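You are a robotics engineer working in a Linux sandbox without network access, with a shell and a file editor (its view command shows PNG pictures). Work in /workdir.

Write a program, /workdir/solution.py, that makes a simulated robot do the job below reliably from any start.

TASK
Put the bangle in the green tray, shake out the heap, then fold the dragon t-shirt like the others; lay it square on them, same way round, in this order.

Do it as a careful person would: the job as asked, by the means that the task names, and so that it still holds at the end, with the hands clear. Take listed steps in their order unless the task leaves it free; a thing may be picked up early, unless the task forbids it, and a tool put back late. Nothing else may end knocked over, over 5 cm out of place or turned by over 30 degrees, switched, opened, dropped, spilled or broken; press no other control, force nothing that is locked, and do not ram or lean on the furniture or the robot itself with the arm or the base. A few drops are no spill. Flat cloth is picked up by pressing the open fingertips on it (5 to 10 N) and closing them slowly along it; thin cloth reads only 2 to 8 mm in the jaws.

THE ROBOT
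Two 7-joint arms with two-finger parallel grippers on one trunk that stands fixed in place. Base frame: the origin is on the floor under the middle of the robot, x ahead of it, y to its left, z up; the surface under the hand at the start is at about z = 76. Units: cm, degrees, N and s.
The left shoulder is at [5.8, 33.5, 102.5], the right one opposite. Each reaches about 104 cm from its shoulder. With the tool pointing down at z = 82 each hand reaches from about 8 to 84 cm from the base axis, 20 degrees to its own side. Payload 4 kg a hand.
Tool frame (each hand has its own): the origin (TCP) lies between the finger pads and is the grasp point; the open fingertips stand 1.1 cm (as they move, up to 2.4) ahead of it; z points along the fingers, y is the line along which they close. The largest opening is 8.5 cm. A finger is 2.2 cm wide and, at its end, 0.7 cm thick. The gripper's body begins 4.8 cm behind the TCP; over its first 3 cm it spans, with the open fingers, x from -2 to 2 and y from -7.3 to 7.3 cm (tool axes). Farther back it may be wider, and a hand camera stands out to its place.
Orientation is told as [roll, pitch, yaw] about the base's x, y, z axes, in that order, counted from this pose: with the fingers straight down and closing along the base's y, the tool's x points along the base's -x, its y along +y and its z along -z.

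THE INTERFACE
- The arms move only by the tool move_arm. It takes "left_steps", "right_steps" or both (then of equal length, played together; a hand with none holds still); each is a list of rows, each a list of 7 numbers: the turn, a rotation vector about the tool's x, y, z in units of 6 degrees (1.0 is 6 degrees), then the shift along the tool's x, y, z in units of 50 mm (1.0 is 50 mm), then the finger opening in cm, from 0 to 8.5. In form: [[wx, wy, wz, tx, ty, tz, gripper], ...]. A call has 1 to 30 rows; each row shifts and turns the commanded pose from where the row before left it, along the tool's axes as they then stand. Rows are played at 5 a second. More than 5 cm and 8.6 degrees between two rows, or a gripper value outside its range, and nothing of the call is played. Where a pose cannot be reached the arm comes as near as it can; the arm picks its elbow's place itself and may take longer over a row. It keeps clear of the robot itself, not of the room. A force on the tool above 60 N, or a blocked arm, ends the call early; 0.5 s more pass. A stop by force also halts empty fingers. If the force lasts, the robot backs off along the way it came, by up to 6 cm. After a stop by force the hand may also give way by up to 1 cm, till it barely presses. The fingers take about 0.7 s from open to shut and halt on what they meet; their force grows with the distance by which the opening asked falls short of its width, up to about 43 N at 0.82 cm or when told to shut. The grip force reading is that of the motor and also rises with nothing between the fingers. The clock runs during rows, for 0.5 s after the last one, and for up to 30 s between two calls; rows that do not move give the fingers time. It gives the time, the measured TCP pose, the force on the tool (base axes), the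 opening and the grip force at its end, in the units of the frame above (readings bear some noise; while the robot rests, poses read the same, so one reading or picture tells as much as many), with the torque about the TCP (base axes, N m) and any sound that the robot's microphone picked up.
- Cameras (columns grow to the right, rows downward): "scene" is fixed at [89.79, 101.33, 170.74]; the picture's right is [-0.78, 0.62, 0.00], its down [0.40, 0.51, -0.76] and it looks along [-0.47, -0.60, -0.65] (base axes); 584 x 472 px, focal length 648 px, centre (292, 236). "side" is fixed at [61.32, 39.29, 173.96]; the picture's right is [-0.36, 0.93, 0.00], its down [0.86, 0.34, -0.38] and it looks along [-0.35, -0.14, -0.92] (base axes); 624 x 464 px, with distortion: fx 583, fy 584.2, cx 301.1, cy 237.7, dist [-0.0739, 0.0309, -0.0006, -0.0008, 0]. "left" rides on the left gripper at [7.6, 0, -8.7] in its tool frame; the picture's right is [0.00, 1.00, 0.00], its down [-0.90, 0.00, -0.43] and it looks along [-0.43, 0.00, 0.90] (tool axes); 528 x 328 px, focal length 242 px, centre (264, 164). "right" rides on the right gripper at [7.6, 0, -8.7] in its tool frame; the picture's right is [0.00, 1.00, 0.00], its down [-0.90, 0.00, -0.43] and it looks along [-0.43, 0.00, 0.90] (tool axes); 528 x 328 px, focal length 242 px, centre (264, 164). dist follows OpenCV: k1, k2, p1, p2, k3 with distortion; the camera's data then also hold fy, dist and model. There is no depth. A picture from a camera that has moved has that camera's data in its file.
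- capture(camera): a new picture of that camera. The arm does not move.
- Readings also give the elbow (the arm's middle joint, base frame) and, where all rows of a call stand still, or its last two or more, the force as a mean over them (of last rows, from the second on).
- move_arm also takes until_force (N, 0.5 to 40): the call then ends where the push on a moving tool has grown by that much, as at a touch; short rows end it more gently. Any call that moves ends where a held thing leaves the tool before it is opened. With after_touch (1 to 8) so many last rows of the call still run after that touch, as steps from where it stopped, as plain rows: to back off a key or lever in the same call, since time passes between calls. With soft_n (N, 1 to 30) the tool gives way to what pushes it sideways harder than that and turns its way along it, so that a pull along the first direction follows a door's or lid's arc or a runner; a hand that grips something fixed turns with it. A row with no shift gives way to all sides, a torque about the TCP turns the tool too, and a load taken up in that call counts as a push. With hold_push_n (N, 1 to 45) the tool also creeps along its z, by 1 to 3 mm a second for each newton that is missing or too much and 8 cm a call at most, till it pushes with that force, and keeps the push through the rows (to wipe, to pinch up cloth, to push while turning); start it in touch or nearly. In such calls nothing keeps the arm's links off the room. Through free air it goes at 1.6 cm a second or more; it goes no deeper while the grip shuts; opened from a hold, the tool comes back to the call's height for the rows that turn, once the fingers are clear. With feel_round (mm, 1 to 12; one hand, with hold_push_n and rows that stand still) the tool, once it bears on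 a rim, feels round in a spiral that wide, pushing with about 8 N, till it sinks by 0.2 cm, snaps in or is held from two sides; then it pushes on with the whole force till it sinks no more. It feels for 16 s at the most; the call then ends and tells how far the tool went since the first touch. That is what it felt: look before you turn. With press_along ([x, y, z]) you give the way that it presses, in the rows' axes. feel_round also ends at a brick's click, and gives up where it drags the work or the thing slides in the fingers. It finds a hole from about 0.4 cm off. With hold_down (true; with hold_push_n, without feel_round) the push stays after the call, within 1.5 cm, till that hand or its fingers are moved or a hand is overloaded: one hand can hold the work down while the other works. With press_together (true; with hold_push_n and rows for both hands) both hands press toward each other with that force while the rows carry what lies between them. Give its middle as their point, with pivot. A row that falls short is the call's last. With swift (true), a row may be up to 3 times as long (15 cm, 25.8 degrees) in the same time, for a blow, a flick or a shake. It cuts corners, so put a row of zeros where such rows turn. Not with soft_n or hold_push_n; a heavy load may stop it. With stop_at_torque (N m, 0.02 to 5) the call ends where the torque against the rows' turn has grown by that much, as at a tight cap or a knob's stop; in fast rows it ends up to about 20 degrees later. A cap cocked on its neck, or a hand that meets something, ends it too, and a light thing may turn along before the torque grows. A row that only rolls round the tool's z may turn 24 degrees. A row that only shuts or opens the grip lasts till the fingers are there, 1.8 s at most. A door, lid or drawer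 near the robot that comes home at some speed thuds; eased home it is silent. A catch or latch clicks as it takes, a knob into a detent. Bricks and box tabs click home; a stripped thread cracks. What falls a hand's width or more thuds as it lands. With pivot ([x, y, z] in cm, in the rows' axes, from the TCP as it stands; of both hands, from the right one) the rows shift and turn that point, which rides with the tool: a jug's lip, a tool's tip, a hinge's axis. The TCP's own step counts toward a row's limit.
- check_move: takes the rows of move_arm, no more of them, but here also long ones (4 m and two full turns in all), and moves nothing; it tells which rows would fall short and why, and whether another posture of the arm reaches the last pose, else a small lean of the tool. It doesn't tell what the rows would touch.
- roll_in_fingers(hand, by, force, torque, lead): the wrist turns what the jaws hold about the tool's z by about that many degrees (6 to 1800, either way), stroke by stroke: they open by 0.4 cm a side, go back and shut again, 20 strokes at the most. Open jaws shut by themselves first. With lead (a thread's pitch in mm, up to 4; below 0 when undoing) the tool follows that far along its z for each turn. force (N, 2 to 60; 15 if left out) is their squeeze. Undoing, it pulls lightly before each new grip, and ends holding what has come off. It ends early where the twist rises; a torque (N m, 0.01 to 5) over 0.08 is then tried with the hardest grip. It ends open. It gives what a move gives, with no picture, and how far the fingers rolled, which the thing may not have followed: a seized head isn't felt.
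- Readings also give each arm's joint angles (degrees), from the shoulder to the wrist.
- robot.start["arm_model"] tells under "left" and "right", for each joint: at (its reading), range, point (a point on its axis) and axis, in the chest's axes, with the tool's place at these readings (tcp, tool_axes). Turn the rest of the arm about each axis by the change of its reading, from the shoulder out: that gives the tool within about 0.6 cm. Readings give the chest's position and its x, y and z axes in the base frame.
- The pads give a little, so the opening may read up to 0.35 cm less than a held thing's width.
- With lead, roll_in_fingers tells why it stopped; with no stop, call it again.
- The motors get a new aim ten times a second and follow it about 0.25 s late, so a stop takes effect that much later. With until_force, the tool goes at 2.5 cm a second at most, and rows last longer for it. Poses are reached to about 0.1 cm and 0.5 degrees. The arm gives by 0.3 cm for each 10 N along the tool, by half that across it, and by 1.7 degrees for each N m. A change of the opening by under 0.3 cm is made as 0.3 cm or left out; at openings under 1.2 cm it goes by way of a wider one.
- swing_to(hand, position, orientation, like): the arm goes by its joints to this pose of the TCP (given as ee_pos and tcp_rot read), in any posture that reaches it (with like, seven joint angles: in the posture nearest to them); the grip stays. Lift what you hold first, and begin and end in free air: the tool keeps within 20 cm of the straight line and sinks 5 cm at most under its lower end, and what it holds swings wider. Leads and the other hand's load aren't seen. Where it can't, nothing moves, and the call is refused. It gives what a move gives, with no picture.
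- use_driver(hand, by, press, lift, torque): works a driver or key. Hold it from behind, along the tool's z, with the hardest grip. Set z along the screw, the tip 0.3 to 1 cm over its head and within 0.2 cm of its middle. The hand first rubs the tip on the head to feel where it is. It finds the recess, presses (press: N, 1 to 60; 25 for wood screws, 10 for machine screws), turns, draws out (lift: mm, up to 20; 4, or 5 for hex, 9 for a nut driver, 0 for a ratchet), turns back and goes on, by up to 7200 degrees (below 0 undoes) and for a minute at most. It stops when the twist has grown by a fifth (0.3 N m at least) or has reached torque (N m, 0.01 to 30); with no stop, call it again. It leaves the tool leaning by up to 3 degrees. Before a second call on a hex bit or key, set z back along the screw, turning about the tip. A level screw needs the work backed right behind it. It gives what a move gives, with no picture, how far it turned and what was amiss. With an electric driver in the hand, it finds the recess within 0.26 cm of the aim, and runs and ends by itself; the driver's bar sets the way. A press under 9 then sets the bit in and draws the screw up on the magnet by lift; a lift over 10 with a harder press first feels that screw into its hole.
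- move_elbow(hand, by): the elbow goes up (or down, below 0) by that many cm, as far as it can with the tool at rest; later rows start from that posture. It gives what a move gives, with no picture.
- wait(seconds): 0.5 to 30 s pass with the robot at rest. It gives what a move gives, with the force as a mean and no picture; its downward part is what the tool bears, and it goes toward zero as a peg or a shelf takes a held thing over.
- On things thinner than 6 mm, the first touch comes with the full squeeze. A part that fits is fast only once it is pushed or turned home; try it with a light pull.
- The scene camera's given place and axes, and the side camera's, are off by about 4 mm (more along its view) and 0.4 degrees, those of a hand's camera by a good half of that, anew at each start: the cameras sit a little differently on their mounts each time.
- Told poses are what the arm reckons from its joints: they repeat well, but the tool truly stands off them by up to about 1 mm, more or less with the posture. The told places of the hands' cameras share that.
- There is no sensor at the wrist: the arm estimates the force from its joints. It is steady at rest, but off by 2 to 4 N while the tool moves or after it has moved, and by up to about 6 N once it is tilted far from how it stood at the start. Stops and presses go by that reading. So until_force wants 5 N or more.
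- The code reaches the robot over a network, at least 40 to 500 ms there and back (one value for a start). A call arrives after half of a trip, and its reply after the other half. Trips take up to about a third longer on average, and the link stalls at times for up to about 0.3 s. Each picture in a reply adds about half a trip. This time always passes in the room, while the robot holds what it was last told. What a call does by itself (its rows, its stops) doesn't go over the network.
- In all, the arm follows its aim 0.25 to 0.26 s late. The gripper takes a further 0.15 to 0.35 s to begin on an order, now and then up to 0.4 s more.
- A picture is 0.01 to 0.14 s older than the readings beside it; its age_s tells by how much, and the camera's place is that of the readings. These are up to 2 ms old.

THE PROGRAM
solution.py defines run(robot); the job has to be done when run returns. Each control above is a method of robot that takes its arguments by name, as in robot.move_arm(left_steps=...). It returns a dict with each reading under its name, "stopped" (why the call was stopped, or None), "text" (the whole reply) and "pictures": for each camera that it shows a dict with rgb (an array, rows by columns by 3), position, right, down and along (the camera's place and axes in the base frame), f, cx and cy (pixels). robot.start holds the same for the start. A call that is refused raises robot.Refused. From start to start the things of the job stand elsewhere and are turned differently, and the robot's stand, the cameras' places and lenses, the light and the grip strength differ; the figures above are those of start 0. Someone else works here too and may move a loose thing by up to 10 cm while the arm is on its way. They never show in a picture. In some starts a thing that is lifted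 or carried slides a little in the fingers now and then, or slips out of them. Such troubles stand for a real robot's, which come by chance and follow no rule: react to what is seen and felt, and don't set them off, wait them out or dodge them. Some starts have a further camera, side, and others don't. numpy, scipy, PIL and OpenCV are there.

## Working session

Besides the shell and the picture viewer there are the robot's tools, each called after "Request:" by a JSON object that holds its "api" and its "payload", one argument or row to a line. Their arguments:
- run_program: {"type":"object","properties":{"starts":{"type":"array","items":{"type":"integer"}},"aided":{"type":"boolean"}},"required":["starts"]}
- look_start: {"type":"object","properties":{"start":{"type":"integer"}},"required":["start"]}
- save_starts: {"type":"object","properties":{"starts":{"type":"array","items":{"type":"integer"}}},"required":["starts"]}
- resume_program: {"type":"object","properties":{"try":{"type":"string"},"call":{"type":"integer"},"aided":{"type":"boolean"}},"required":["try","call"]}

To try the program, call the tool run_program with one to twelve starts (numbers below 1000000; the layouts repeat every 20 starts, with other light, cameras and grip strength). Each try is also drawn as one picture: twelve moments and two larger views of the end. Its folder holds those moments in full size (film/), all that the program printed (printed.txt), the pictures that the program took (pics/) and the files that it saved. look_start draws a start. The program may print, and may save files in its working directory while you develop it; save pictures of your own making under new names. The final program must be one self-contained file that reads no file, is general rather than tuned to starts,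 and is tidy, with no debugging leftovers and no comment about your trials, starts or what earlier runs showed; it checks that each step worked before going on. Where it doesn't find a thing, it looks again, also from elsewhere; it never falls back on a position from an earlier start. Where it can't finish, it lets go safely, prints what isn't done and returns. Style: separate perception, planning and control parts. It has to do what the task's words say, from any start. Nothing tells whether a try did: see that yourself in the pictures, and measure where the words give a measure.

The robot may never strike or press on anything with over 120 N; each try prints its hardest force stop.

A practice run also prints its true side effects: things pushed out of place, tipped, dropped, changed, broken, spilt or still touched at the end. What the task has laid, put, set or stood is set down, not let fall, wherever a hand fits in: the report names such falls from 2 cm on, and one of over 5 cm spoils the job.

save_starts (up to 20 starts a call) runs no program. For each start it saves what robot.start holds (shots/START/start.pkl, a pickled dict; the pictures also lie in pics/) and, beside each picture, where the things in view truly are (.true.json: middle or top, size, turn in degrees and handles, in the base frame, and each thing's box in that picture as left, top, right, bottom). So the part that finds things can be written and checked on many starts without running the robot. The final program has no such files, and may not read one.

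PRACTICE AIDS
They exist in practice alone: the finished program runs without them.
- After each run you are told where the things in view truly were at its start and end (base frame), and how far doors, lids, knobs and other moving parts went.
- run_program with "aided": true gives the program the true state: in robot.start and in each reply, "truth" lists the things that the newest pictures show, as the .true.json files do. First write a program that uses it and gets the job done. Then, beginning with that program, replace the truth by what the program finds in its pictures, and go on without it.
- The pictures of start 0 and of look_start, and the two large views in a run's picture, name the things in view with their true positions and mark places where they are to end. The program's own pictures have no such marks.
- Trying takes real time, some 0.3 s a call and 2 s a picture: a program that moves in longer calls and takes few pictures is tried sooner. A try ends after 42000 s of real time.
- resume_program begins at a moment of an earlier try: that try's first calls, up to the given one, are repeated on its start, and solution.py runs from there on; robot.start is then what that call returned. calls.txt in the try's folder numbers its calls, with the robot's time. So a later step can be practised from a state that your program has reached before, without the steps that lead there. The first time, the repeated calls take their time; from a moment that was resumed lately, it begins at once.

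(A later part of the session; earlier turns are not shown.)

```bash
cd /workdir; cat src/p2_planning.py src/p3_control.py
```

```text
# ------------------------------------------------------------------ planning

SHOULDER = {"left": np.array([5.8, 33.5, 102.5]), "right": np.array([5.8, -33.5, 102.5])}
UPPER_ARM, FOREARM, WRIST_TO_TIP, TCP_TO_TIP = 42.1, 31.4, 33.4, 2.4
ARM_CLEARANCE, LOWEST_WRIST = 17.0, TABLE + 16
FINGERS_DOWN = Rotation.from_matrix(np.diag([1.0, -1.0, -1.0]))
CAMERA_FROM_TIP, CAMERA_SLANT = np.array([7.6, 0, -11.1]), 25.5

HEM_HOLD, SHOULDER_HOLD, SLEEVE_HOLD = np.array([23, 2.0]), np.array([26, 56.5]), np.array([34, 48.0])
CORNER_INSET, FOLD_INSET, COLLAR_INSET = 2.8, 2.3, np.array([2.5, 4.4])
SLEEVE_CREASE, NARROWER = 24.5, np.array([3.7, 0.6])
FOLD_TAKES, PINCH_DRAGS, HEM_TRAILS, LET_GO = 1.0, 0.8, 23.5, 2.4
ONTO_PILE = np.array([(40, 35), (16, 20), (6, 11), (1.3, 5), (0.3, LET_GO)])
TOLERANCE = {"length": 1.9, "width": 2.4, "sides": 1.5, "collar": 2.5, "print": 3.0, "ridges": 2.5, "place": 2.3}


@dataclass
class Pose:
    """Where the shut fingertips are, the bearing of the camera's side and where the fingers lean to.

    With no yaw the hand keeps the one it has; with no lean it leans no more than its reach needs."""
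    point: np.ndarray
    yaw: float = None
    lean: np.ndarray = None

    def moved(self, by=(0, 0), up=0.0):
        return Pose(self.point + [*by, up], self.yaw, self.lean)


def over(place, height, yaw=None):
    return Pose(np.array([*place, TABLE + height]), yaw)


def attitude(yaw, lean):
    lean = np.asarray(lean, float)
    tilt = Rotation.from_rotvec(np.stack([lean[..., 1], -lean[..., 0], 0 * lean[..., 0]], -1), degrees=True)
    return tilt * Rotation.from_rotvec(np.multiply.outer(yaw, [0, 0, 1]), degrees=True) * FINGERS_DOWN


def viewpoint(x, y, z, yaw=0):
    """The pose that has the hand's camera look straight down from a point."""
    lean = CAMERA_SLANT * unit(yaw)
    return Pose(np.array([x, y, z]) - attitude(yaw, lean).apply(CAMERA_FROM_TIP), yaw, lean)


def pile_lookout(place):
    """The right hand's viewpoint over a place, tilted about that place no more than the arm needs."""
    for tilt, yaw in product(range(30), (-90, 90)):
        upright = viewpoint(*(place - 6 * unit(yaw)), 131, yaw)
        away = outward("right", upright.point)
        pose = Pose(upright.point - [*(0.66 * tilt * away), 0], yaw, upright.lean + tilt * away)
        if np.allclose(within_reach("right", pose.point, pose.lean), pose.lean):
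            break
    return pose


def arm_joints(hand, points, leans):
    """Elbow and wrist, with the elbow up, and the way the fingers point."""
    tilt = np.radians(norm(leans))[..., None]
    fingers = np.concatenate([np.sinc(tilt / np.pi) * np.radians(leans), -np.cos(tilt)], -1)
    wrist = points - WRIST_TO_TIP * fingers
    line = wrist - SHOULDER[hand]
    length = norm(line)[..., None]
    line = line / length
    up = np.insert(-0.4 * outward(hand, points), 2, 1, axis=-1)
    up = up - line * (line * up).sum(-1, keepdims=True)
    along = np.minimum((length ** 2 + UPPER_ARM ** 2 - FOREARM ** 2) / (2 * length), UPPER_ARM)
    elbow = SHOULDER[hand] + along * line + np.sqrt(UPPER_ARM ** 2 - along ** 2) * up / (norm(up)[..., None] + 1e-9)
    return elbow, wrist, fingers


def least_tilt(hand, points, toward, leans=np.zeros(2), avoid=None):
    """The least further tilt in a direction with which each point is reached, and whether it is.

    `avoid` are points of the other arm."""
    tilts = np.arange(121.0)
    points, leans = points[..., None, :], leans[..., None, :] + tilts[:, None] * toward[..., None, :]
    elbow, wrist, fingers = arm_joints(hand, points, leans)
    stretch = norm(wrist - SHOULDER[hand])
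    fine = (stretch < 71.8) & (((wrist - elbow) * fingers).sum(-1) > FOREARM * np.cos(np.radians(105)))
    if avoid is not None:
        fine &= KDTree(avoid).query(arm_points(hand, points, leans))[0].min(-1) > ARM_CLEARANCE + 3
    return tilts[np.where(fine.any(-1), fine.argmax(-1), stretch.argmin(-1))], fine.any(-1)


def within_reach(hand, points, leans):
    """The leans, with as much more outward tilt as the points need."""
    away = outward(hand, points)
    return leans + away * least_tilt(hand, points, away, leans)[0][..., None]


def arm_points(hand, points, leans):
    elbow, wrist, fingers = arm_joints(hand, points, leans)
    shoulder = SHOULDER[hand] - [1.5, 0, 0] + 0 * wrist
    chain = [shoulder - [0, 0, 25], shoulder, elbow, wrist, wrist + (WRIST_TO_TIP - 9) * fingers]
    return np.concatenate([np.linspace(a, b, 7, axis=-2) for a, b in zip(chain, chain[1:])], -2)


def outward(hand, points):
    away = (points - SHOULDER[hand])[..., :2]
    return away / norm(away)[..., None]


def eased(values, reach):
    """A smooth curve that lies nowhere under the values."""
    return ndimage.uniform_filter1d(ndimage.maximum_filter1d(values, 2 * reach + 1), 2 * reach + 1, mode="nearest")


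def trace(hand, poses):
    """Points, yaws and leans in small steps through some poses."""
    knots = np.arange(len(poses))
    steps = np.linspace(0, knots[-1], 16 * knots[-1] + 1)

    def between(values):
        return np.stack([np.interp(steps, knots, column) for column in np.transpose(values)], -1)

    points = between([pose.point for pose in poses])
    yaws = np.interp(steps, *zip(*[(k, pose.yaw) for k, pose in enumerate(poses) if pose.yaw is not None]))
    leans = within_reach(hand, points, np.zeros(2))
    leans += between([(0, 0) if pose.lean is None else pose.lean - lean for pose, lean in zip(poses, leans[::16])])
    return points, yaws, within_reach(hand, points, leans)


def keep_apart(traces):
    """Where the arms would meet, the hand nearer to the robot leans more, so that its arm passes below."""
    inner, outer = sorted(HANDS, key=lambda hand: traces[hand][0][:, 0].mean())
    points, _, leans = traces[inner]
    away, more = outward(inner, points), np.arange(0, 76, 3.0)
    ducked = points[:, None], leans[:, None] + more[:, None] * away[:, None]
    other = arm_points(outer, traces[outer][0], traces[outer][2])
    gaps = norm(arm_points(inner, *ducked)[:, :, :, None] - other[:, None, None]).min((2, 3))
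    too_low = arm_joints(inner, *ducked)[1][..., 2] < LOWEST_WRIST
    needed = more[np.where(too_low, 0, np.minimum(gaps, ARM_CLEARANCE)).argmax(1)]
    ramp = np.minimum(1, np.arange(len(points)) / 6)
    leans += away * (needed + (eased(needed, 3) - needed) * ramp[::-1])[:, None] * ramp[:, None]


def sag(rotations, opening):
    """Outer points of the gripper, from the place of the shut fingertips, in base axes."""
    short = 5.7 - np.sqrt(5.7 ** 2 - (opening / 2 - 0.63) ** 2)
    boxes = [(1.1, opening / 2 + 0.6, -short), (2, 6.4 + 0.1 * opening, -7.2), (4.6, 4.6, -14)]
    points = [(a * x, b * y, z) for x, y, z in boxes for a in (1, -1) for b in (1, -1)] + [(10, 4, -10), (10, -4, -10)]
    return np.array(points) @ np.swapaxes(rotations.as_matrix(), -1, -2)


def grip_pose(hand, place, yaw, turn=0.0, height=0.0, avoid=None):
    """A pose with both fingertips on a place, as near to a yaw as the reach allows; None if it is too far.

    `turn` is how far the hand is to turn afterwards."""
    point = np.array([*place, TABLE + height])
    radial = bearing(outward(hand, point))
    yaws = radial + wrap(yaw - radial, 5) + np.arange(-110, 111, 5.0)
    tilts, fine = least_tilt(hand, point + [[[0, 0, 0]], [[0, 0, 7]]], unit(yaws).T, avoid=avoid)
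    tilts, fine = tilts.max(0), fine.all(0)
    cost = tilts + 0.8 * np.abs(wrap(yaws - yaw, 180)) + 0.01 * np.abs(yaws + turn / 2 - radial) + 999 * ~fine \
        + 3 * np.maximum(np.abs(yaws + turn - radial) - 125, 0)
    best = cost.argmin()
    return Pose(point, yaws[best], tilts[best] * unit(yaws[best])) if fine[best] and tilts[best] < 66 else None


def grip_pair(places, yaws, turns=(0, 0), height=0.0):
    """Grips for both hands, the nearer one leaning so that its arm passes below the other; or None."""
    grips, avoid = {}, None
    for hand, place, yaw, turn in sorted(zip(HANDS, places, yaws, turns), key=lambda hold: -hold[1][0]):
        grips[hand] = grip_pose(hand, place, yaw, turn, height, avoid)
        if grips[hand] is None:
            return None
        avoid = arm_points(hand, grips[hand].point, grips[hand].lean)
    return grips


def bangle_grip(bangle, tray):
    """A place on the bangle's wall that is clear of the tray's rim, and the yaw that straddles the wall there."""
    def merit(side):
        from_rim = abs(cv2.pointPolygonTest(tray.astype(np.float32), tuple(bangle + BANGLE_RADIUS * unit(side)), True))
        return min(from_rim, 5) - 0.01 * abs(wrap(side - 90, 180))

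    side = max(range(0, 360, 10), key=merit)
    return bangle + BANGLE_RADIUS * unit(side), wrap(side - 90, 180)


def tray_return(tray, bangle, home):
    """The poses at its rim, away from the bangle, from which and to which the tray is drawn home; None if it is there."""
    walls = (tray + np.roll(tray, 1, 0)) / 2
    wall = walls[norm(walls - bangle).argmax()] - tray.mean(0)
    yaw, turn = wrap(bearing(wall) + 90, 180), wrap(bearing(home[1] - home[0]) - bearing(wall), 90)
    if norm(home.mean(0) - tray.mean(0)) < 3.8 and abs(turn) < 22:
        return None
    return [over(corners.mean(0) + (norm(wall) + 0.4) * unit(bearing(wall) + more), 1.2, yaw + more)
            for corners, more in ((tray, 0), (home, turn))]


def hanging_room(frame, lefts, wanted):
    """How far back in a frame the hands can be held up without coming over their shoulders."""
    def cramped(ahead):
        return any(norm(frame.place((left, ahead)) - SHOULDER[hand][:2]) < 25 for hand, left in zip(HANDS, lefts))

    return next((ahead + 1 for ahead in range(0, wanted, -1) if cramped(ahead)), wanted)


class Room:
    """Finds places on the table that are free and within reach."""

    def __init__(self, table, pile, tray):
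        known = grown(filled(pile.corners(), tray), 0.5)
        taken = table.taken & ~grown(known, 4) | known
        free = table.top & ~taken & ~grown(opened(taken & (GRID[..., 0] > table.edge + 52), 5), 5)
        self.clearance = depth(free) - depth(~free)
        self.bare = depth(table.top & ~taken)
        self.hindrance = np.maximum(blur(grown(taken, 3), 2), 0.2 * ~table.top)[::3, ::3].astype(np.float32)
        self.floor = TABLE + (PILE_TOP - TABLE) * taken

    def admits(self, grip):
        """Whether there is such a grip, with both open fingers on the free table."""
        return grip is not None and lookup(self.bare, grip.point[:2] + np.outer((-2.3, 0, 2.3), unit(grip.yaw + 90))).min() > 1.3

    def overlap(self, polygon):
        """For each origin, the area of a polygon round it that would lie on things or off the table."""
        kernel = cv2.fillPoly(np.zeros((181, 181), np.float32), [np.round(polygon[:, ::-1] + 90).astype(np.int32)], 1)
        return cv2.filter2D(self.hindrance, -1, kernel, borderType=cv2.BORDER_REPLICATE).ravel()

    def best_frame(self, headings, body, spots, pinched, reached, extra=lambda places, heading: 0, strictness=0.06):
        """The origin and heading that suit a polygon and some points best, all given as (left, ahead).

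        `spots` have a margin to keep and a weight, `pinched` points a hand, `reached` ones a hand and a height."""
        origins, best = GRID[::3, ::3].reshape(-1, 2), (np.inf,)
        for heading in headings:
            frame = Shirt(origins, heading)
            cost = extra(origins, heading) + strictness * self.overlap(Shirt(np.zeros(2), heading).place(body))
            for point, margin, weight in spots:
                room = lookup(self.clearance, frame.place(point))
                cost = cost + weight * (np.maximum(margin - room, 0) + 0.05 * np.maximum(margin + 3 - room, 0))
            for point, hand in pinched:
                far = norm(frame.place(point) - SHOULDER[hand][:2])
                cost = cost + 0.15 * np.maximum(far - 68, 0) + 3 * np.maximum(far - 92, 0)
            for point, hand, height in reached:
                places = frame.place(point)
                far = np.hypot(norm(places - SHOULDER[hand][:2]), TABLE + height - SHOULDER[hand][2])
                cost = cost + 0.05 * np.maximum(far - 85, 0) + 20 * np.maximum(far - 103, 0) + np.maximum(24 - places[:, 0], 0)
            best = min(best, (cost.min(), heading, tuple(origins[cost.argmin()])))
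        return Shirt(np.array(best[2]), best[1])

    def for_line(self):
        """Where the left hand ends when it draws the shirt out into a line, and the way it goes."""
        body = [(7, 4), (18, -30), (18, -66), (6, -82), (-6, -82), (-18, -66), (-18, -30), (-7, 4)]
        return self.best_frame(range(40, 111, 5), body, [((0, 0), 8, 3), ((0, -78), 6, 2)],
                               [((0, 0), "left"), ((0, -50), "left"), ((0, -70), "right")], [((0, -78), "left", 82)])

    def for_spread(self, span):
        """Where the middle of the held edge ends when the shirt is laid out by two far corners, and the way it goes."""
        body = [(span / 2, 2), (32, -20), (15, -46), (-15, -46), (-32, -20), (-span / 2, 2)]
        spots = [((side * left, ahead), margin, weight) for side in (1, -1)
                 for left, ahead, margin, weight in ((span / 2, 0, 8, 4), (12, -44, 3, 2))]
        return self.best_frame(range(-30, 31, 5), body, spots, [((span / 2, 0), "left"), ((-span / 2, 0), "right")],
                               [((span / 2, -52), "left", 52), ((-span / 2, -52), "right", 52)])

    def for_shirt(self, width):
        """Where the shirt is to lie for its folds."""
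        near, collar = np.array([-1, 1]), np.array([width / 2, SHIRT_LENGTH]) - COLLAR_INSET
        holds = [(HEM_HOLD, "left"), (SHOULDER_HOLD, "right")]
        spots = [(HEM_HOLD * near, 5, 3), (SLEEVE_HOLD * near, 4, 0.4), (SHOULDER_HOLD * near, 5, 3),
                 (collar, 5, 3), (collar * near, 5, 3), (SHOULDER_HOLD, 6, 4), (HEM_HOLD, 5, 3)]
        spots += [((u, 0), 3, 0.7) for u in (-32, -24, -16, -8)]
        pinched = holds + [(collar * near, "left"), (collar, "right")]
        reached = [(hold - [65, 0], hand, 64) for hold, hand in holds]
        return self.best_frame(range(-125, -69, 2), OUTLINE, spots, pinched, reached, strictness=0.15)

    def for_packet(self, strip, pile):
        """Where the long strip is best folded across, on its way to the pile."""
        half = pile.width / 2 - CORNER_INSET
        corners = [((half, 2), "left"), ((half, pile.length), "left"), ((-half, pile.length), "right"), ((-half, 2), "right")]

        def detour(origins, heading):
            aside = [np.abs((origins + 14 * unit(heading) - stack.middle) @ unit(stack.heading + 90)) for stack in (strip, pile)]
            return 0.004 * aside[0] ** 2 + 0.002 * aside[1] ** 2 + 0.05 * norm(origins - pile.middle) \
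                + 0.003 * (wrap(heading - strip.heading - 180) ** 2 + wrap(heading - pile.heading) ** 2)

        frame = self.best_frame(range(60, 111, 2), [point for point, _ in corners], [(point, 7, 2) for point, _ in corners],
                                corners, [], detour)
< truncated lines 282-317 >
...85 and norm(places[1] - places[0]) > 25:
            return grips, twist
    return None


def lies_open(shirt):
    """Whether no more than a sleeve or an edge is turned over."""
    return shirt.beyond([(u, v) for u in (-19, 19) for v in (3, 60)]).max() < 0


def hem_corners(shirt, sight, attempt):
    """The free corners of the hem; they take turns at being first."""
    side = (-1) ** (attempt // 2)
    places = [free_hold(shirt, sight, HEM_HOLD * [u, 1]) for u in (side, -side)]
    return [place for place in places if place is not None]


def first_grip(hand, shirt, sight, room, points):
    """A grip across the shirt at the first of some points on it that can be taken, or None."""
    return next(filter(room.admits, (grip_pose(hand, sight.inside(shirt.place(point)), shirt.heading) for point in points)), None)


def turn_over(grip, crease, inward):
    """The arc that lays a pinched edge over a crease through a point."""
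    radius = (crease - grip.point[:2]) @ unit(inward) - FOLD_TAKES
    return [grip.moved(unit(inward) * radius * (1 - np.cos(angle)), LET_GO + 0.5 * radius * np.sin(angle))
            for angle in np.radians((30, 60, 90, 120, 150, 180))]


def sleeve_fold(shirt, sight, room):
    """The grip and route that turn the near sleeve in, or None if it does not stand out or cannot be taken."""
    grip = first_grip("right", shirt, sight, room, np.linspace(SLEEVE_HOLD, SLEEVE_HOLD - [3, 0], 4) * [-1, 1])
    crease, inward = shirt.place((-SLEEVE_CREASE, SLEEVE_HOLD[1])), shirt.heading + 90
    if grip is None or (crease - grip.point[:2]) @ unit(inward) < 5:
        return None
    return {"right": grip}, {"right": turn_over(grip, crease, inward)}


def side_fold(shirt, sight, room, side, crease):
    """Grips and routes that turn one side of the shirt in, over a line from hem to collar; or None."""
    choices = {"left": np.linspace(HEM_HOLD, HEM_HOLD + [0, 15], 6), "right": np.linspace((33, 56), (21, 59), 11)}
    grips = {hand: first_grip(hand, shirt, sight, room, choices[hand] * [side, 1]) for hand in HANDS}
    if crease is None or not all(grips.values()):
        return None
    return grips, {hand: turn_over(grips[hand], crease[0], bearing(crease[1] - crease[0]) - 90 * side) for hand in HANDS}


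def far_crease(shirt, sight, width):
    """Where the first crease belongs: half a width from the neck, and a little nearer to the middle at the hem."""
    neck = np.clip(neck_offset(sight.cloth, shirt.hem, shirt.heading, np.arange(-14, 1)), -3.5, 1.2)
    return shirt.place(np.transpose([(width - NARROWER) / 2 + (0, neck), (0, SHIRT_LENGTH)]))


def ready_to_fold(shirt, sight, room, width, attempt):
    """Whether the shirt lies open, face down and within reach; less is asked after many attempts."""
    return shirt.misfit < 0.065 + 0.002 * attempt and not shirt.face_up and lies_open(shirt) and abs(wrap(shirt.heading + 100)) < 35 \
        and side_fold(shirt, sight, room, 1, far_crease(shirt, sight, width)) is not None


def near_crease(first, sight, width):
    """Where the second crease belongs, by how far the first one came to lie off its line; None if that is too far."""
    away = bearing(first[1] - first[0]) + 90
    ends, bulge = straight_edge(sight.cloth, first.mean(0), away, 27)
    errors = (ends[::-1] - first) @ unit(away)
    if bulge > 3 or abs(errors[0]) > 5 or abs(errors[1]) > 3.5:
        return None
    widths = width - NARROWER + np.clip(errors[1] - PINCH_DRAGS, -0.7, 0.7)
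    return first + np.outer(errors - widths, unit(away))


def over_hem(packet, lower, hem):
    """Where the packet belongs, given the corners of the hem, which was meant to end a `lower` part."""
    if hem is None:
        return packet
    turns = wrap(np.array([bearing(hem[0] - hem[1]) - 90, bearing(hem.mean(0) - packet.place(0, 0))]) - packet.heading)
    heading = packet.heading + np.clip(turns, -12, 12).mean()
    return replace(packet, middle=hem.mean(0) + (packet.length / 2 - lower.length) * unit(heading), heading=heading)


def nearest_to_fold(pile):
    """How near to the pile's folded end the left hand gets."""
    for along in np.arange(FOLD_INSET, 9, 0.5):
        point = np.array([*pile.place(along, pile.width / 2 - CORNER_INSET), PILE_TOP + 1])
        if least_tilt("left", point, outward("left", point))[1]:
            break
    return along


def flaws(sight, pile):
    """By how many cm a folded shirt falls short of one that lies neatly on the pile, in each respect."""
    packet = sight.box(pile.heading)
    sides = [skyline(sight.cloth, packet.middle, packet.heading + turn)[1] for turn in (90, 180, 270)]
    ink = np.percentile(packet.locate(GRID[sight.ink])[:, 1], (0.2, 99.8)) if sight.ink.any() else np.zeros(2)
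    edges = np.percentile(pile.locate(GRID[sight.cloth]), (0.05, 99.95), axis=0)
    return {"length": np.ptp(packet.locate(GRID[sight.cloth])[:, 0]) + CELL - pile.length,
            "width": packet.width - pile.width,
            "sides": max(side.max() - np.percentile(side, 65) for side in sides),
            "collar": neck_offset(sight.cloth, packet.middle, packet.heading, np.arange(-10, 11)),
            "print": ink.mean(),
            "ridges": 2 * PRINT_RADIUS - np.ptp(ink),
            "place": np.abs(edges - [(0, -pile.width / 2), (pile.length, pile.width / 2)]).max()}


def untidiness(sight, pile, respects=tuple(TOLERANCE)):
    """The worst of a folded shirt's flaws, as a share of what is tolerated."""
    found = flaws(sight, pile)
    return max(abs(found[respect]) / TOLERANCE[respect] for respect in respects)


# ------------------------------------------------------------------- control

READING_ZERO = Rotation.from_matrix(np.diag([-1.0, 1.0, -1.0]))
WIDE_OPEN, EMPTY_GAP = 8.5, 0.08
BRAKING = 35.0


class Mishap(Exception):
    """A move or a grip failed in a way that a new try may mend."""


class Arms:
    """Moves the hands by poses of their fingertips."""

    def __init__(self, robot):
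        self.robot, self.reading, self.floor = robot, robot.start, None
        self.opening = {hand: min(self.gap(hand), WIDE_OPEN) for hand in HANDS}

    def gap(self, hand):
        return self.reading[f"{hand}_finger_gap"]

    def push(self, hand):
        return self.reading[f"{hand}_force"][2]

    def holds(self, hand):
        return self.opening[hand] == 0 and self.gap(hand) > EMPTY_GAP

    def rotation(self, hand):
        return Rotation.from_euler("xyz", self.reading[f"{hand}_tcp_rot"], degrees=True) * READING_ZERO

    def pose(self, hand):
        fingers = self.rotation(hand).apply([0, 0, 1])
        lean = np.degrees(np.arccos(np.clip(-fingers[2], -1, 1))) * unit(bearing(fingers))
        yaw = bearing((FINGERS_DOWN * attitude(0, lean).inv() * self.rotation(hand)).apply([1, 0, 0]))
        point = self.reading[f"{hand}_ee_pos"] + TCP_TO_TIP * fingers
        radial = bearing(outward(hand, point))
        return Pose(point, radial + wrap(yaw - radial), lean)

    def picture(self, hand):
        return self.robot.capture(camera=hand)["pictures"][hand]

    def swing(self, hand, pose):
        """Goes to a pose by the joints, into the posture with the elbow up."""
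        rotation = attitude(pose.yaw, within_reach(hand, pose.point, pose.lean))
        radial, sign = float(bearing(outward(hand, pose.point))), 1 if hand == "right" else -1
        self.reading = self.robot.swing_to(
            hand=hand, position=(pose.point - rotation.apply([0, 0, TCP_TO_TIP])).tolist(),
            orientation=(rotation * READING_ZERO).as_euler("xyz", degrees=True).tolist(),
            like=[sign * radial, 15, 0, 40, 0, 100, sign * (pose.yaw - radial)])

    def elbow_aside(self, hand):
        """By how many degrees an elbow has wandered to the side."""
        return abs(self.reading[f"{hand}_joint angles"][2])

    def raise_elbow(self, hand):
        with suppress(self.robot.Refused):
            self.reading = self.robot.move_elbow(hand=hand, by=15)

    def play(self, steps, **options):
        """Plays (fingertip point, rotation, opening) steps, one a row, going on after rows that fall a little short."""
        stride, first = 2.97 if options.get("swift") else 0.99, 0
        count = len(next(iter(steps.values())))
        while first < count:
            rows = {f"{hand}_steps": self.rows(hand, path[first:first + 30], stride) for hand, path in steps.items()}
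            self.reading = self.robot.move_arm(**rows, **options)
            short = re.search(r"as far as the arm can: rows? (\d+)", self.reading["text"])
            first = min(count, first + (max(1, int(short[1])) if short else 30))
            self.opening.update({hand: path[first - 1][2] for hand, path in steps.items()})
            if self.reading["stopped"]:
                if "until_force" in options:
                    return
                raise Mishap(self.reading["stopped"])
            if any(norm(self.pose(hand).point - path[first - 1][0]) > 4 for hand, path in steps.items()):
                raise Mishap("a hand fell short")

    def rows(self, hand, path, stride):
        point, rotation, rows = np.array(self.reading[f"{hand}_ee_pos"]), self.rotation(hand), []
        for tip, aim, opening in path:
            turn = (rotation.inv() * aim).as_rotvec(degrees=True)
            shift = rotation.inv().apply(tip - aim.apply([0, 0, TCP_TO_TIP]) - point)
            turn, shift = turn / max(1, norm(turn) / (8.6 * stride)), shift / max(1, norm(shift) / (5 * stride))
            rows.append([*(turn / 6).tolist(), *(shift / 5).tolist(), float(opening)])
            point, rotation = point + rotation.apply(shift), rotation * Rotation.from_rotvec(turn, degrees=True)
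        return rows

    def above_floor(self, points, rotations, opening):
        if self.floor is None:
            return points
        gripper = points[..., None, :] + sag(rotations, opening)
        lacking = (lookup(self.floor, gripper) + 0.5 - gripper[..., 2]).max(-1)
        return points + np.multiply.outer(np.maximum(lacking, 0), [0, 0, 1])

    def move(self, routes, opening=None, speed=23.0, **options):
        """Takes hands through equally many poses each, at so many cm a second, and brakes gently."""
        legs = len(next(iter(routes.values())))
        traces = {hand: trace(hand, [self.pose(hand), *routes.get(hand, [self.pose(hand)] * legs)]) for hand in HANDS}
        keep_apart(traces)
        paths, time = {}, 1e-6
        for hand in routes:
            points, yaws, leans = traces[hand]
            rotations = attitude(yaws, leans)
            points = self.above_floor(points, rotations, self.opening[hand] if opening is None else opening)
            turns = np.degrees((rotations[:-1].inv() * rotations[1:]).magnitude())
            time = np.maximum(time, np.maximum(norm(np.diff(points, axis=0)) / speed, turns / max(40, 1.7 * speed)))
            paths[hand] = points, rotations
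        time = np.r_[0, np.cumsum(time)]
        ramp = speed / BRAKING
        lasts = time[-1] + ramp / 2 if time[-1] > ramp / 2 else np.sqrt(2 * ramp * time[-1])
        to_go = np.linspace(lasts, 0, int(np.ceil(5 * lasts)) + 1)[1:]
        beats = time[-1] - np.where(to_go > ramp, to_go - ramp / 2, to_go ** 2 / (2 * ramp))
        self.play({hand: [(np.array([np.interp(beat, time, column) for column in points.T]), rotation,
                           self.opening[hand] if opening is None else opening)
                          for beat, rotation in zip(beats, Slerp(time, rotations)(beats))]
                   for hand, (points, rotations) in paths.items()}, **({"swift": True} if speed > 24 else {}), **options)

    def set_fingers(self, hands, opening):
        self.play({hand: [(self.pose(hand).point, self.rotation(hand), opening)] for hand in hands})

    def touching(self, hand, point, opening, lift):
        """The step that has the lowest corner of the fingers that far over a point."""
        rotation = self.rotation(hand)
        return point + [0, 0, lift - sag(rotation, opening)[:4, 2].min()], rotation, opening

    def pinch(self, grips, opening=4.5, thickness=0.1):
        """Presses the open fingertips on the cloth and shuts them along it."""
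        self.move({hand: [grip.moved(up=14), grip.moved(up=7)] for hand, grip in grips.items()}, opening, speed=40)
        for _ in range(2):
            free = {hand: self.push(hand) for hand in grips}
            self.play({hand: [self.touching(hand, grip.point, opening, thickness + lift) for lift in (4, 1.5, 0.4, -0.2)]
                       for hand, grip in grips.items()})
            lifts = {hand: thickness - 0.2 + np.clip(0.03 * (self.push(hand) - free[hand] - 8), -0.3, 1.5) for hand in grips}
            self.play({hand: [self.touching(hand, grip.point, share * opening, lifts[hand]) for share in (1, 0.75, 0.5, 0.27, 0)]
                       for hand, grip in grips.items()})
            grips = {hand: grip for hand, grip in grips.items() if not self.holds(hand)}
            if not grips:
                return
            opening, thickness = opening + 2, thickness - 0.2
            self.move({hand: [grip.moved(up=4)] for hand, grip in grips.items()})
            self.set_fingers(grips, opening)
        raise Mishap("the fingers came up empty")

    def check_hold(self, hands):
        if not all(self.holds(hand) for hand in hands):
            raise Mishap("the fingers hold nothing")

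    def stretch(self, most):
        """Moves the hands apart till the cloth between them pulls, or to a greatest span; gives the span."""
        between = self.pose("left").point - self.pose("right").point
        apart = unit(bearing(between)) * max(most - norm(between), 1) / 2
        self.move({"left": [self.pose("left").moved(apart)], "right": [self.pose("right").moved(-apart)]}, speed=2.5, until_force=5.5)
        self.check_hold(HANDS)
        return norm(self.pose("left").point - self.pose("right").point)

    def shake(self, hands, heading, angle):
        """Flicks the hands from their wrists, three times."""
        steps = {}
        for hand in hands:
            tip, rotation = self.pose(hand).point, self.rotation(hand)
            flicked = Rotation.from_rotvec([*(angle * unit(heading - 90)), 0], degrees=True) * rotation
            out = tip + flicked.apply([0, 0, WRIST_TO_TIP]) - rotation.apply([0, 0, WRIST_TO_TIP])
            steps[hand] = 3 * (2 * [(out, flicked, 0)] + 2 * [(tip, rotation, 0)])
        self.play(steps, swift=True)
        self.check_hold(hands)

    def release(self, hands, opening=3.5):
        """Opens the fingers and lifts them off."""
        steps = {}
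        for hand in hands:
            pose = self.pose(hand)
            tips = pose.point + np.outer((0, 2.5, 6), (0, 0, 1))
            rotations = attitude(np.full(len(tips), pose.yaw), within_reach(hand, tips, pose.lean))
            steps[hand] = [(tip, rotation, opening) for tip, rotation in zip(self.above_floor(tips, rotations, opening), rotations)]
        self.play(steps)
```

```bash
cd /workdir; cat src/p4_job.py
```

```text
# ------------------------------------------------------------------- the job

LOOKOUT = {"left": viewpoint(60, 36, 148), "right": viewpoint(56, -7, 145)}
RIGHT_ASIDE = over((60, -46), 34, 0)
MOST_ATTEMPTS, MOST_LAYS, MOST_FOLDINGS = 28, 4, 4


class Job:
    def __init__(self, robot):
        self.arms = Arms(robot)
        self.tray = self.table = self.room = self.pile = None
        self.attempts = iter(range(MOST_ATTEMPTS))

    def look_from(self, pose):
        """A picture of the right hand's camera, taken with the left arm at its lookout."""
        poses = {"left": LOOKOUT["left"], "right": pose}
        with suppress(Mishap):
            self.uncross()
            self.arms.move({hand: [poses[hand]] for hand in HANDS}, WIDE_OPEN, speed=50)
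        for hand in HANDS:
            if norm(self.arms.pose(hand).point - poses[hand].point) > 2:
                self.arms.swing(hand, poses[hand])
            elif poses[hand] is LOOKOUT[hand] and self.arms.elbow_aside(hand) > 28:
                with suppress(self.arms.robot.Refused):
                    self.arms.swing(hand, poses[hand])
            if self.arms.elbow_aside(hand) > 45:
                self.arms.raise_elbow(hand)
        return self.arms.picture("right")

    def uncross(self):
        left, right = (self.arms.pose(hand).point for hand in HANDS)
        if left[1] - right[1] < 20:
            self.arms.move({"left": [over((max(left[0], 40), max(left[1] + 15, 15)), 22)],
                            "right": [over((max(right[0], 58), min(right[1], -5)), 30)]}, speed=50)

    def look(self):
        right = self.look_from(LOOKOUT["right"])
        return [self.arms.picture("left"), right]

    def see_shirt(self):
        return self.table.shirt(self.look())

    def search(self, finder, name, near=None):
        """Looks for a small thing from close by, if its place is roughly known, then from farther off."""
        views = [] if near is None else [Pose(np.array([*near, TABLE + height]), 0) for height in (12, 32)]
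        for pose in views + [viewpoint(x, y, 140) for x, y in ((32, 42), (50, 30), (26, 60))]:
            self.arms.move({"left": [pose]}, WIDE_OPEN, speed=40)
            found = finder(self.arms.picture("left"))
            if found is not None:
                return found
        raise GiveUp(f"the {name} is not to be seen")

    def put_bangle_away(self):
        tray = self.search(find_tray, "tray")
        bangle = self.search(find_bangle, "bangle")
        for _ in range(7):
            bangle = self.search(find_bangle, "bangle", bangle)
            if norm(bangle - tray.mean(0)) < 2.3:
                self.tray = tray
                return
            try:
                self.carry_bangle(bangle, tray)
            except Mishap:
                self.arms.release(["left"], opening=2)
            self.arms.move({"left": [self.arms.pose("left").moved(up=8)]})
            tray = self.search(find_tray, "tray")
            bangle = self.search(find_bangle, "bangle")
        raise GiveUp("the bangle would not go into the tray")

    def take_wall(self, pose, opening):
        """Lowers the left fingers on either side of a thin wall and shuts them on it."""
        self.arms.move({"left": [pose.moved(up=4.6)]}, opening, speed=40)
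        self.arms.move({"left": [pose]}, until_force=8)
        if self.arms.pose("left").point[2] > pose.point[2] + 0.8:
            raise Mishap("the fingers met something")
        self.arms.set_fingers(["left"], 0)
        self.arms.check_hold(["left"])

    def carry_bangle(self, bangle, tray):
        """Takes the bangle by its wall and sets it down in the middle of the tray."""
        arms = self.arms
        wall, yaw = bangle_grip(bangle, tray)
        self.take_wall(over(wall, 0.4, yaw), 3.6)
        arms.move({"left": [over(wall, 4.2)]}, speed=10)
        for _ in range(6):
            picture, tip = arms.picture("left"), arms.pose("left").point
            bangle, tray = find_held_bangle(picture, tip), follow_tray(picture, tray)
            if bangle is None or not arms.holds("left"):
                break
            if norm(tray.mean(0) - bangle) < 1:
                arms.move({"left": [over(tip[:2] + tray.mean(0) - bangle, 1.0)]}, until_force=6)
                if arms.pose("left").point[2] < TABLE + 2.2:
                    arms.release(["left"], opening=1.8)
                    return
                arms.move({"left": [over(tip[:2], 4.2)]})
            else:
                arms.move({"left": [over(tip[:2] + tray.mean(0) - bangle, 4.2)]}, speed=15)
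        arms.move({"left": [over(wall, 4.2)]})
        arms.move({"left": [over(wall, 0.4)]}, until_force=6)
        raise Mishap("the bangle could not be set down in the tray")

    def survey(self):
        self.table = Table(self.look())
        self.measure_pile(np.array([self.table.edge + 18, -40]))
        self.table.taken |= grown(filled(self.pile.corners(), self.tray), 1)
        self.room = Room(self.table, self.pile, self.tray)
        self.arms.floor = self.room.floor

    def measure_pile(self, near):
        """Finds the pile and looks at it from straight above; gives that pose and its picture."""
        elsewhere = [near + step for step in ((12, 0), (0, 20), (0, -15))]
        for _ in range(6):
            pose = pile_lookout(near)
            picture = self.look_from(pose)
            self.pile = find_pile(picture, near)
            if self.pile and np.all(np.abs(self.pile.middle - near) < (2, 12)):
                return pose, picture
            if not self.pile and not elsewhere:
                break
            near = self.pile.middle if self.pile else elsewhere.pop(0)
        raise GiveUp("the pile is not to be seen")

    def take_heap(self, sight):
        """Takes the top of the heap with the left hand, going deeper till the fingers catch cloth; of a flat one, a sleeve."""
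        top = sight.inside(GRID[filled(hull(sight.cloth))].mean(0))
        yaw = bearing(top - SHOULDER["left"][:2])
        for height in (8, 4) if area(sight.cloth) < 1300 else ():
            self.arms.move({"left": [over(top, 18, yaw), over(top, height)], "right": [RIGHT_ASIDE] * 2}, WIDE_OPEN, speed=40)
            self.arms.set_fingers(["left"], 0)
            if self.arms.holds("left"):
                return
        if not self.take_end(sight, sight.tips(sight.armpit()) + [top]):
            raise GiveUp("the shirt gives no hold")

    def take_end(self, sight, places):
        """Pinches, with the left hand, the first of some places at the cloth's rim where that can be done."""
        for place in places:
            grip = grip_pose("left", place, bearing(GRID[sight.cloth & (norm(GRID - place) < 10)].mean(0) - place))
            if self.room.admits(grip):
                self.arms.move({"left": [grip.moved(up=14)], "right": [RIGHT_ASIDE]}, 5, speed=45)
                self.arms.pinch({"left": grip}, 5)
                return True
        return False

    def draw_out(self):
        """Lifts what the left hand holds, shakes it and lays it in a line; gives the way the hand went."""
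        line, start = self.room.for_line(), self.arms.pose("left").point[:2]
        top, end = line.place((0, -78)), line.place((0, 0))
        self.arms.move({"left": [over(start, 20), over(top, 82, -40)]}, speed=35)
        self.arms.shake(["left"], bearing(top - SHOULDER["left"][:2]), -16)
        self.arms.move({"left": [over(line.place((0, -35)), 35), over(end, 1, -40)]}, speed=30)
        self.arms.release(["left"], opening=5)
        return line.heading

    def hang_up(self, grips, frame, middle, height, span, twist=0):
        """Pinches two places, hangs the shirt between the hands across a frame and shakes it; gives the span."""
        self.arms.pinch(grips)
        between = (grips["left"].point - grips["right"].point)[:2]
        turn, half = wrap(frame.heading + 90 - bearing(between)), min(span, norm(between)) / 2 - 4
        routes = {}
        for hand, side, more in zip(HANDS, (1, -1), (twist, 0)):
            start, end = grips[hand].point[:2], frame.place(np.add(middle, (side * half, 0)))
            routes[hand] = [over(start + 0.15 * (end - start), 14), over(end, height, min(grips[hand].yaw + turn + more, 150))]
        self.arms.move(routes, speed=32)
        span = self.arms.stretch(span) - 1.5
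        self.arms.move({hand: [over(frame.place(np.add(middle, (side * span / 2, 0))), height)] for hand, side in zip(HANDS, (1, -1))})
        self.arms.shake(HANDS, frame.heading, 12)
        return span

    def spread(self):
        """Draws what the left hand holds into a line and lays it out by the line's two ends."""
        heading = self.draw_out()
        sight = self.see_shirt()
        ends = sight.end(heading), sight.end(heading + 180)
        grips = grip_pair(ends, (heading, heading))
        if not grips or not all(map(self.room.admits, grips.values())) or norm(ends[0] - ends[1]) < 40:
            raise Mishap("the ends cannot be taken")
        frame = self.room.for_spread(77)
        back = hanging_room(frame, (36, -36), -52)
        span = self.hang_up(grips, frame, (0, back), 56, 78)
        self.arms.move({hand: [over(frame.place((side * span / 2, ahead)), height) for ahead, height in ((back + 2, 48), (-10, 7), (0, 1))]
                        for hand, side in zip(HANDS, (1, -1))})
        self.arms.release(HANDS, opening=5)

    def shake_out(self):
        """Shakes the shirt by what the left hand holds, takes the end that hung lowest and spreads it from there."""
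        heading = self.draw_out()
        sight = self.see_shirt()
        tail = sight.end(heading + 180)
        if self.take_end(sight, [tail] + sight.tips(tail)):
            self.spread()

    def lay_by_side(self, grips, twist):
        """Hangs the shirt up by one side and draws it out flat, away from the robot."""
        shirt = self.room.for_shirt(self.pile.width)
        frame = Shirt(shirt.place((0, 58)), shirt.heading + 90)
        back = hanging_room(frame, (55, 0), -40)
        span = self.hang_up(grips, frame, (27, back), 65, 58.5, twist)
        routes = {hand: [] for hand in HANDS}
        for left, right, height in ((-36, -31, 58), (-30, -16, 42), (6, 12, 13), (20, 25, 1)):
            left, right = max(left, back + 2), max(right, back + 2)
            routes["left"].append(over(frame.place((np.sqrt(span ** 2 - (right - left) ** 2), left)), height))
            routes["right"].append(over(frame.place((0, right)), height))
        self.arms.move(routes)
        self.arms.release(HANDS)

    def put_down(self):
        """Lays whatever the hands still hold on the free table and lets go."""
        holding = [hand for hand in HANDS if self.arms.holds(hand)]
        with suppress(Mishap):
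            if self.room and any(self.arms.pose(hand).point[2] > TABLE + 9 for hand in holding):
                frame = self.room.for_spread(60)
                places = {hand: frame.place((side * 15, -15)) for hand, side in zip(HANDS, (1, -1))}
                self.arms.move({hand: [over(places[hand], self.arms.pose(hand).point[2] - TABLE), over(places[hand], 3)]
                                if hand in holding else [over(SHOULDER[hand][:2] + [40, 0], 40)] * 2 for hand in HANDS})
        with suppress(Mishap):
            self.arms.release(HANDS)

    def open_out(self):
        """Shakes and lays the shirt till it lies open and face down."""
        lays, by_hem = 0, False
        for attempt in self.attempts:
            sight = self.see_shirt()
            shirt = ShirtFit(sight).best() if attempt and area(sight.cloth) > 1500 else None
            known = shirt is not None and shirt.misfit < 0.16
            if known and ready_to_fold(shirt, sight, self.room, self.pile.width, attempt):
                return shirt, sight
            hopeful = known and lays < MOST_LAYS + (shirt.face_up and shirt.misfit < 0.07)
            holds = hopeful and side_holds(shirt, sight, self.room)
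            lays, by_hem = lays + 1 if holds else 0, hopeful and not holds and not by_hem
            try:
                if holds:
                    self.lay_by_side(*holds)
                elif by_hem and self.take_end(sight, hem_corners(shirt, sight, attempt)):
                    self.spread()
                else:
                    self.take_heap(sight)
                    self.shake_out()
            except Mishap:
                self.put_down()
        raise GiveUp("the shirt would not lie flat")

    def take(self, grips, opening=4.5, thickness=0.1):
        """Pinches the shirt for a fold; a failed try is repeated once, from fresh postures."""
        try:
            self.arms.pinch(grips, opening, thickness)
        except Mishap:
            self.put_down()
            self.look()
            self.arms.pinch(grips, opening, thickness)

    def turn_in(self, plan):
        if not plan:
            raise Mishap("a side cannot be folded as it lies")
        grips, routes = plan
        self.take(grips)
        self.arms.move(routes, speed=18)
        self.arms.check_hold(grips)
        self.arms.release(grips)

    def fold_sides(self, shirt, sight):
        """Turns the near sleeve and both sides in; gives the long strip."""
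        sleeve, first = sleeve_fold(shirt, sight, self.room), far_crease(shirt, sight, self.pile.width)
        if sleeve:
            self.turn_in(sleeve)
        self.turn_in(side_fold(shirt, sight, self.room, 1, first))
        sight = self.see_shirt()
        self.turn_in(side_fold(shirt, sight, self.room, -1, near_crease(first, sight, self.pile.width)))
        sight = self.see_shirt()
        strip = sight.box(shirt.heading)
        if abs(strip.width - self.pile.width) > 4:
            raise Mishap("the strip is not neat")
        return strip, sight

    def corner_grips(self, stack, sight, alongs, inset, yaws):
        """Grips on the two corners at one end of a stack, with the left hand nearer to the robot."""
        near = np.sign(unit(stack.heading)[1]) * (stack.width / 2 - inset)
        grips = grip_pair([sight.inside(stack.place(along, side * near), 1.5) for along, side in zip(alongs, (1, -1))], yaws)
        if not grips:
            raise Mishap("a corner is out of reach")
        return grips

    def carry(self, grips, ends, heading, way, speed, lift=True):
        """Takes two held corners by stations, each a shift from their ends along a heading and a height."""
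        turn = wrap(bearing(ends[0] - ends[1]) - bearing(grips["left"].point - grips["right"].point))
        self.arms.move({hand: lift * [grips[hand].moved(up=4)]
                        + [over(end + shift * unit(heading), height, grips[hand].yaw + turn) for shift, height in way]
                        for hand, end in zip(HANDS, ends)}, speed=speed)
        self.arms.check_hold(HANDS)

    def fold_across(self, strip, sight):
        """Lifts the strip by its shoulders, trails its lower part into place and lays the upper part back over it."""
        grips = self.corner_grips(strip, sight, 2 * [strip.length - COLLAR_INSET[1]], COLLAR_INSET[0], 2 * [strip.heading + 90])
        self.take(grips, 5.5, 0.3)
        sides = norm(grips["left"].point - grips["right"].point) * np.array([0.5, -0.5])
        packet = self.room.for_packet(strip, self.pile)
        top, hem = packet.length - COLLAR_INSET[1], SHIRT_LENGTH - packet.length - 0.5
        way = [(hem, 36), (hem, top + hem - 0.3), (hem - HEM_TRAILS, 50), (-2, top + 2)]
        self.carry(grips, [packet.place(0, side) for side in sides], packet.heading, way, 20)
        lower = replace(packet, middle=packet.place(hem / 2, 0), length=hem)
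        packet = over_hem(packet, lower, find_hem(self.arms.picture("right"), lower))
        way = [(-0.5 * top, 0.65 * top), (0, 5), (0, 1.8)]
        self.carry(grips, [packet.place(top, side) for side in sides], packet.heading, way, 20, lift=False)
        self.arms.release(HANDS)

    def lay_on_pile(self, sight):
        """Lifts the packet by its folded end and lays it on the pile, collar first."""
        packet = sight.box(90)
        grips = self.corner_grips(packet, sight, (nearest_to_fold(self.pile), FOLD_INSET), CORNER_INSET,
                                  (packet.heading, packet.heading + 90))
        self.take(grips, thickness=0.6)
        ends = [self.pile.place(*packet.locate(grips[hand].point)) for hand in HANDS]
        self.carry(grips, ends, self.pile.heading, ONTO_PILE + (0, PILE_TOP - TABLE), 16)
        self.arms.release(HANDS)

    def undo(self, sight, height):
        """Takes the packet by a shoulder and shakes it out again."""
        packet = sight.box(90)
        grip = grip_pose("left", sight.inside(packet.place(packet.length - 3, 8), 2), packet.heading, height=height)
        if grip is None:
            raise Mishap("the packet is out of reach")
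        self.arms.move({"right": [RIGHT_ASIDE]}, speed=45)
        self.arms.pinch({"left": grip}, thickness=0.3)
        self.shake_out()

    def stack_up(self, slack):
        """Lays the packet on the pile and gives its untidiness there; one that exceeds the slack is undone."""
        lookout, before = self.measure_pile(self.pile.middle)
        sight = self.see_shirt()
        if untidiness(sight, self.pile, ("width", "sides", "ridges")) > slack + 0.7:
            return self.undo(sight, 0)
        try:
            self.lay_on_pile(sight)
        except Mishap:
            self.put_down()
        sight = find_on_pile(before, self.look_from(lookout), self.pile)
        if sight is None:
            return None
        result = untidiness(sight, self.pile)
        return result if result <= slack else self.undo(sight, PILE_TOP - TABLE)

    def fold_shirt(self):
        self.survey()
        foldings, result = 0, None
        while result is None:
            try:
                self.fold_across(*self.fold_sides(*self.open_out()))
                foldings += 1
                result = self.stack_up(0.9 + 0.1 * foldings if foldings < MOST_FOLDINGS else np.inf)
            except Mishap:
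                self.put_down()
        if result > 1.2:
            raise GiveUp("the folds would not come out neatly")

    def check_tray(self):
        """Draws the tray back if the cloth has dragged it, and sees that the bangle is still in it."""
        arms = self.arms
        arms.floor = None
        for _ in range(3):
            bangle = self.search(find_bangle, "bangle", self.tray.mean(0))
            poses = tray_return(self.search(find_tray, "tray"), bangle, self.tray)
            if not poses:
                break
            with suppress(Mishap):
                self.take_wall(poses[0], 2.6)
                arms.move({"left": [poses[1]]}, speed=8)
            arms.release(["left"], opening=2.6)
        self.put_bangle_away()

    def get_ready(self):
        for hand in ("right", "left"):
            self.arms.swing(hand, LOOKOUT[hand])


def run(robot):
    job = Job(robot)
    steps = [(job.get_ready, "the bangle is not in the tray and the t-shirt is not folded"),
             (job.put_bangle_away, "the bangle is not in the tray and the t-shirt is not folded"),
             (job.fold_shirt, "the t-shirt does not lie neatly folded on the pile"),
             (job.check_tray, "the bangle may no longer be in the tray")]
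    for step, undone in steps:
        try:
            step()
        except (GiveUp, Mishap, robot.Refused) as reason:
            job.put_down()
            print(f"Not done: {undone} ({reason}).")
            return
```

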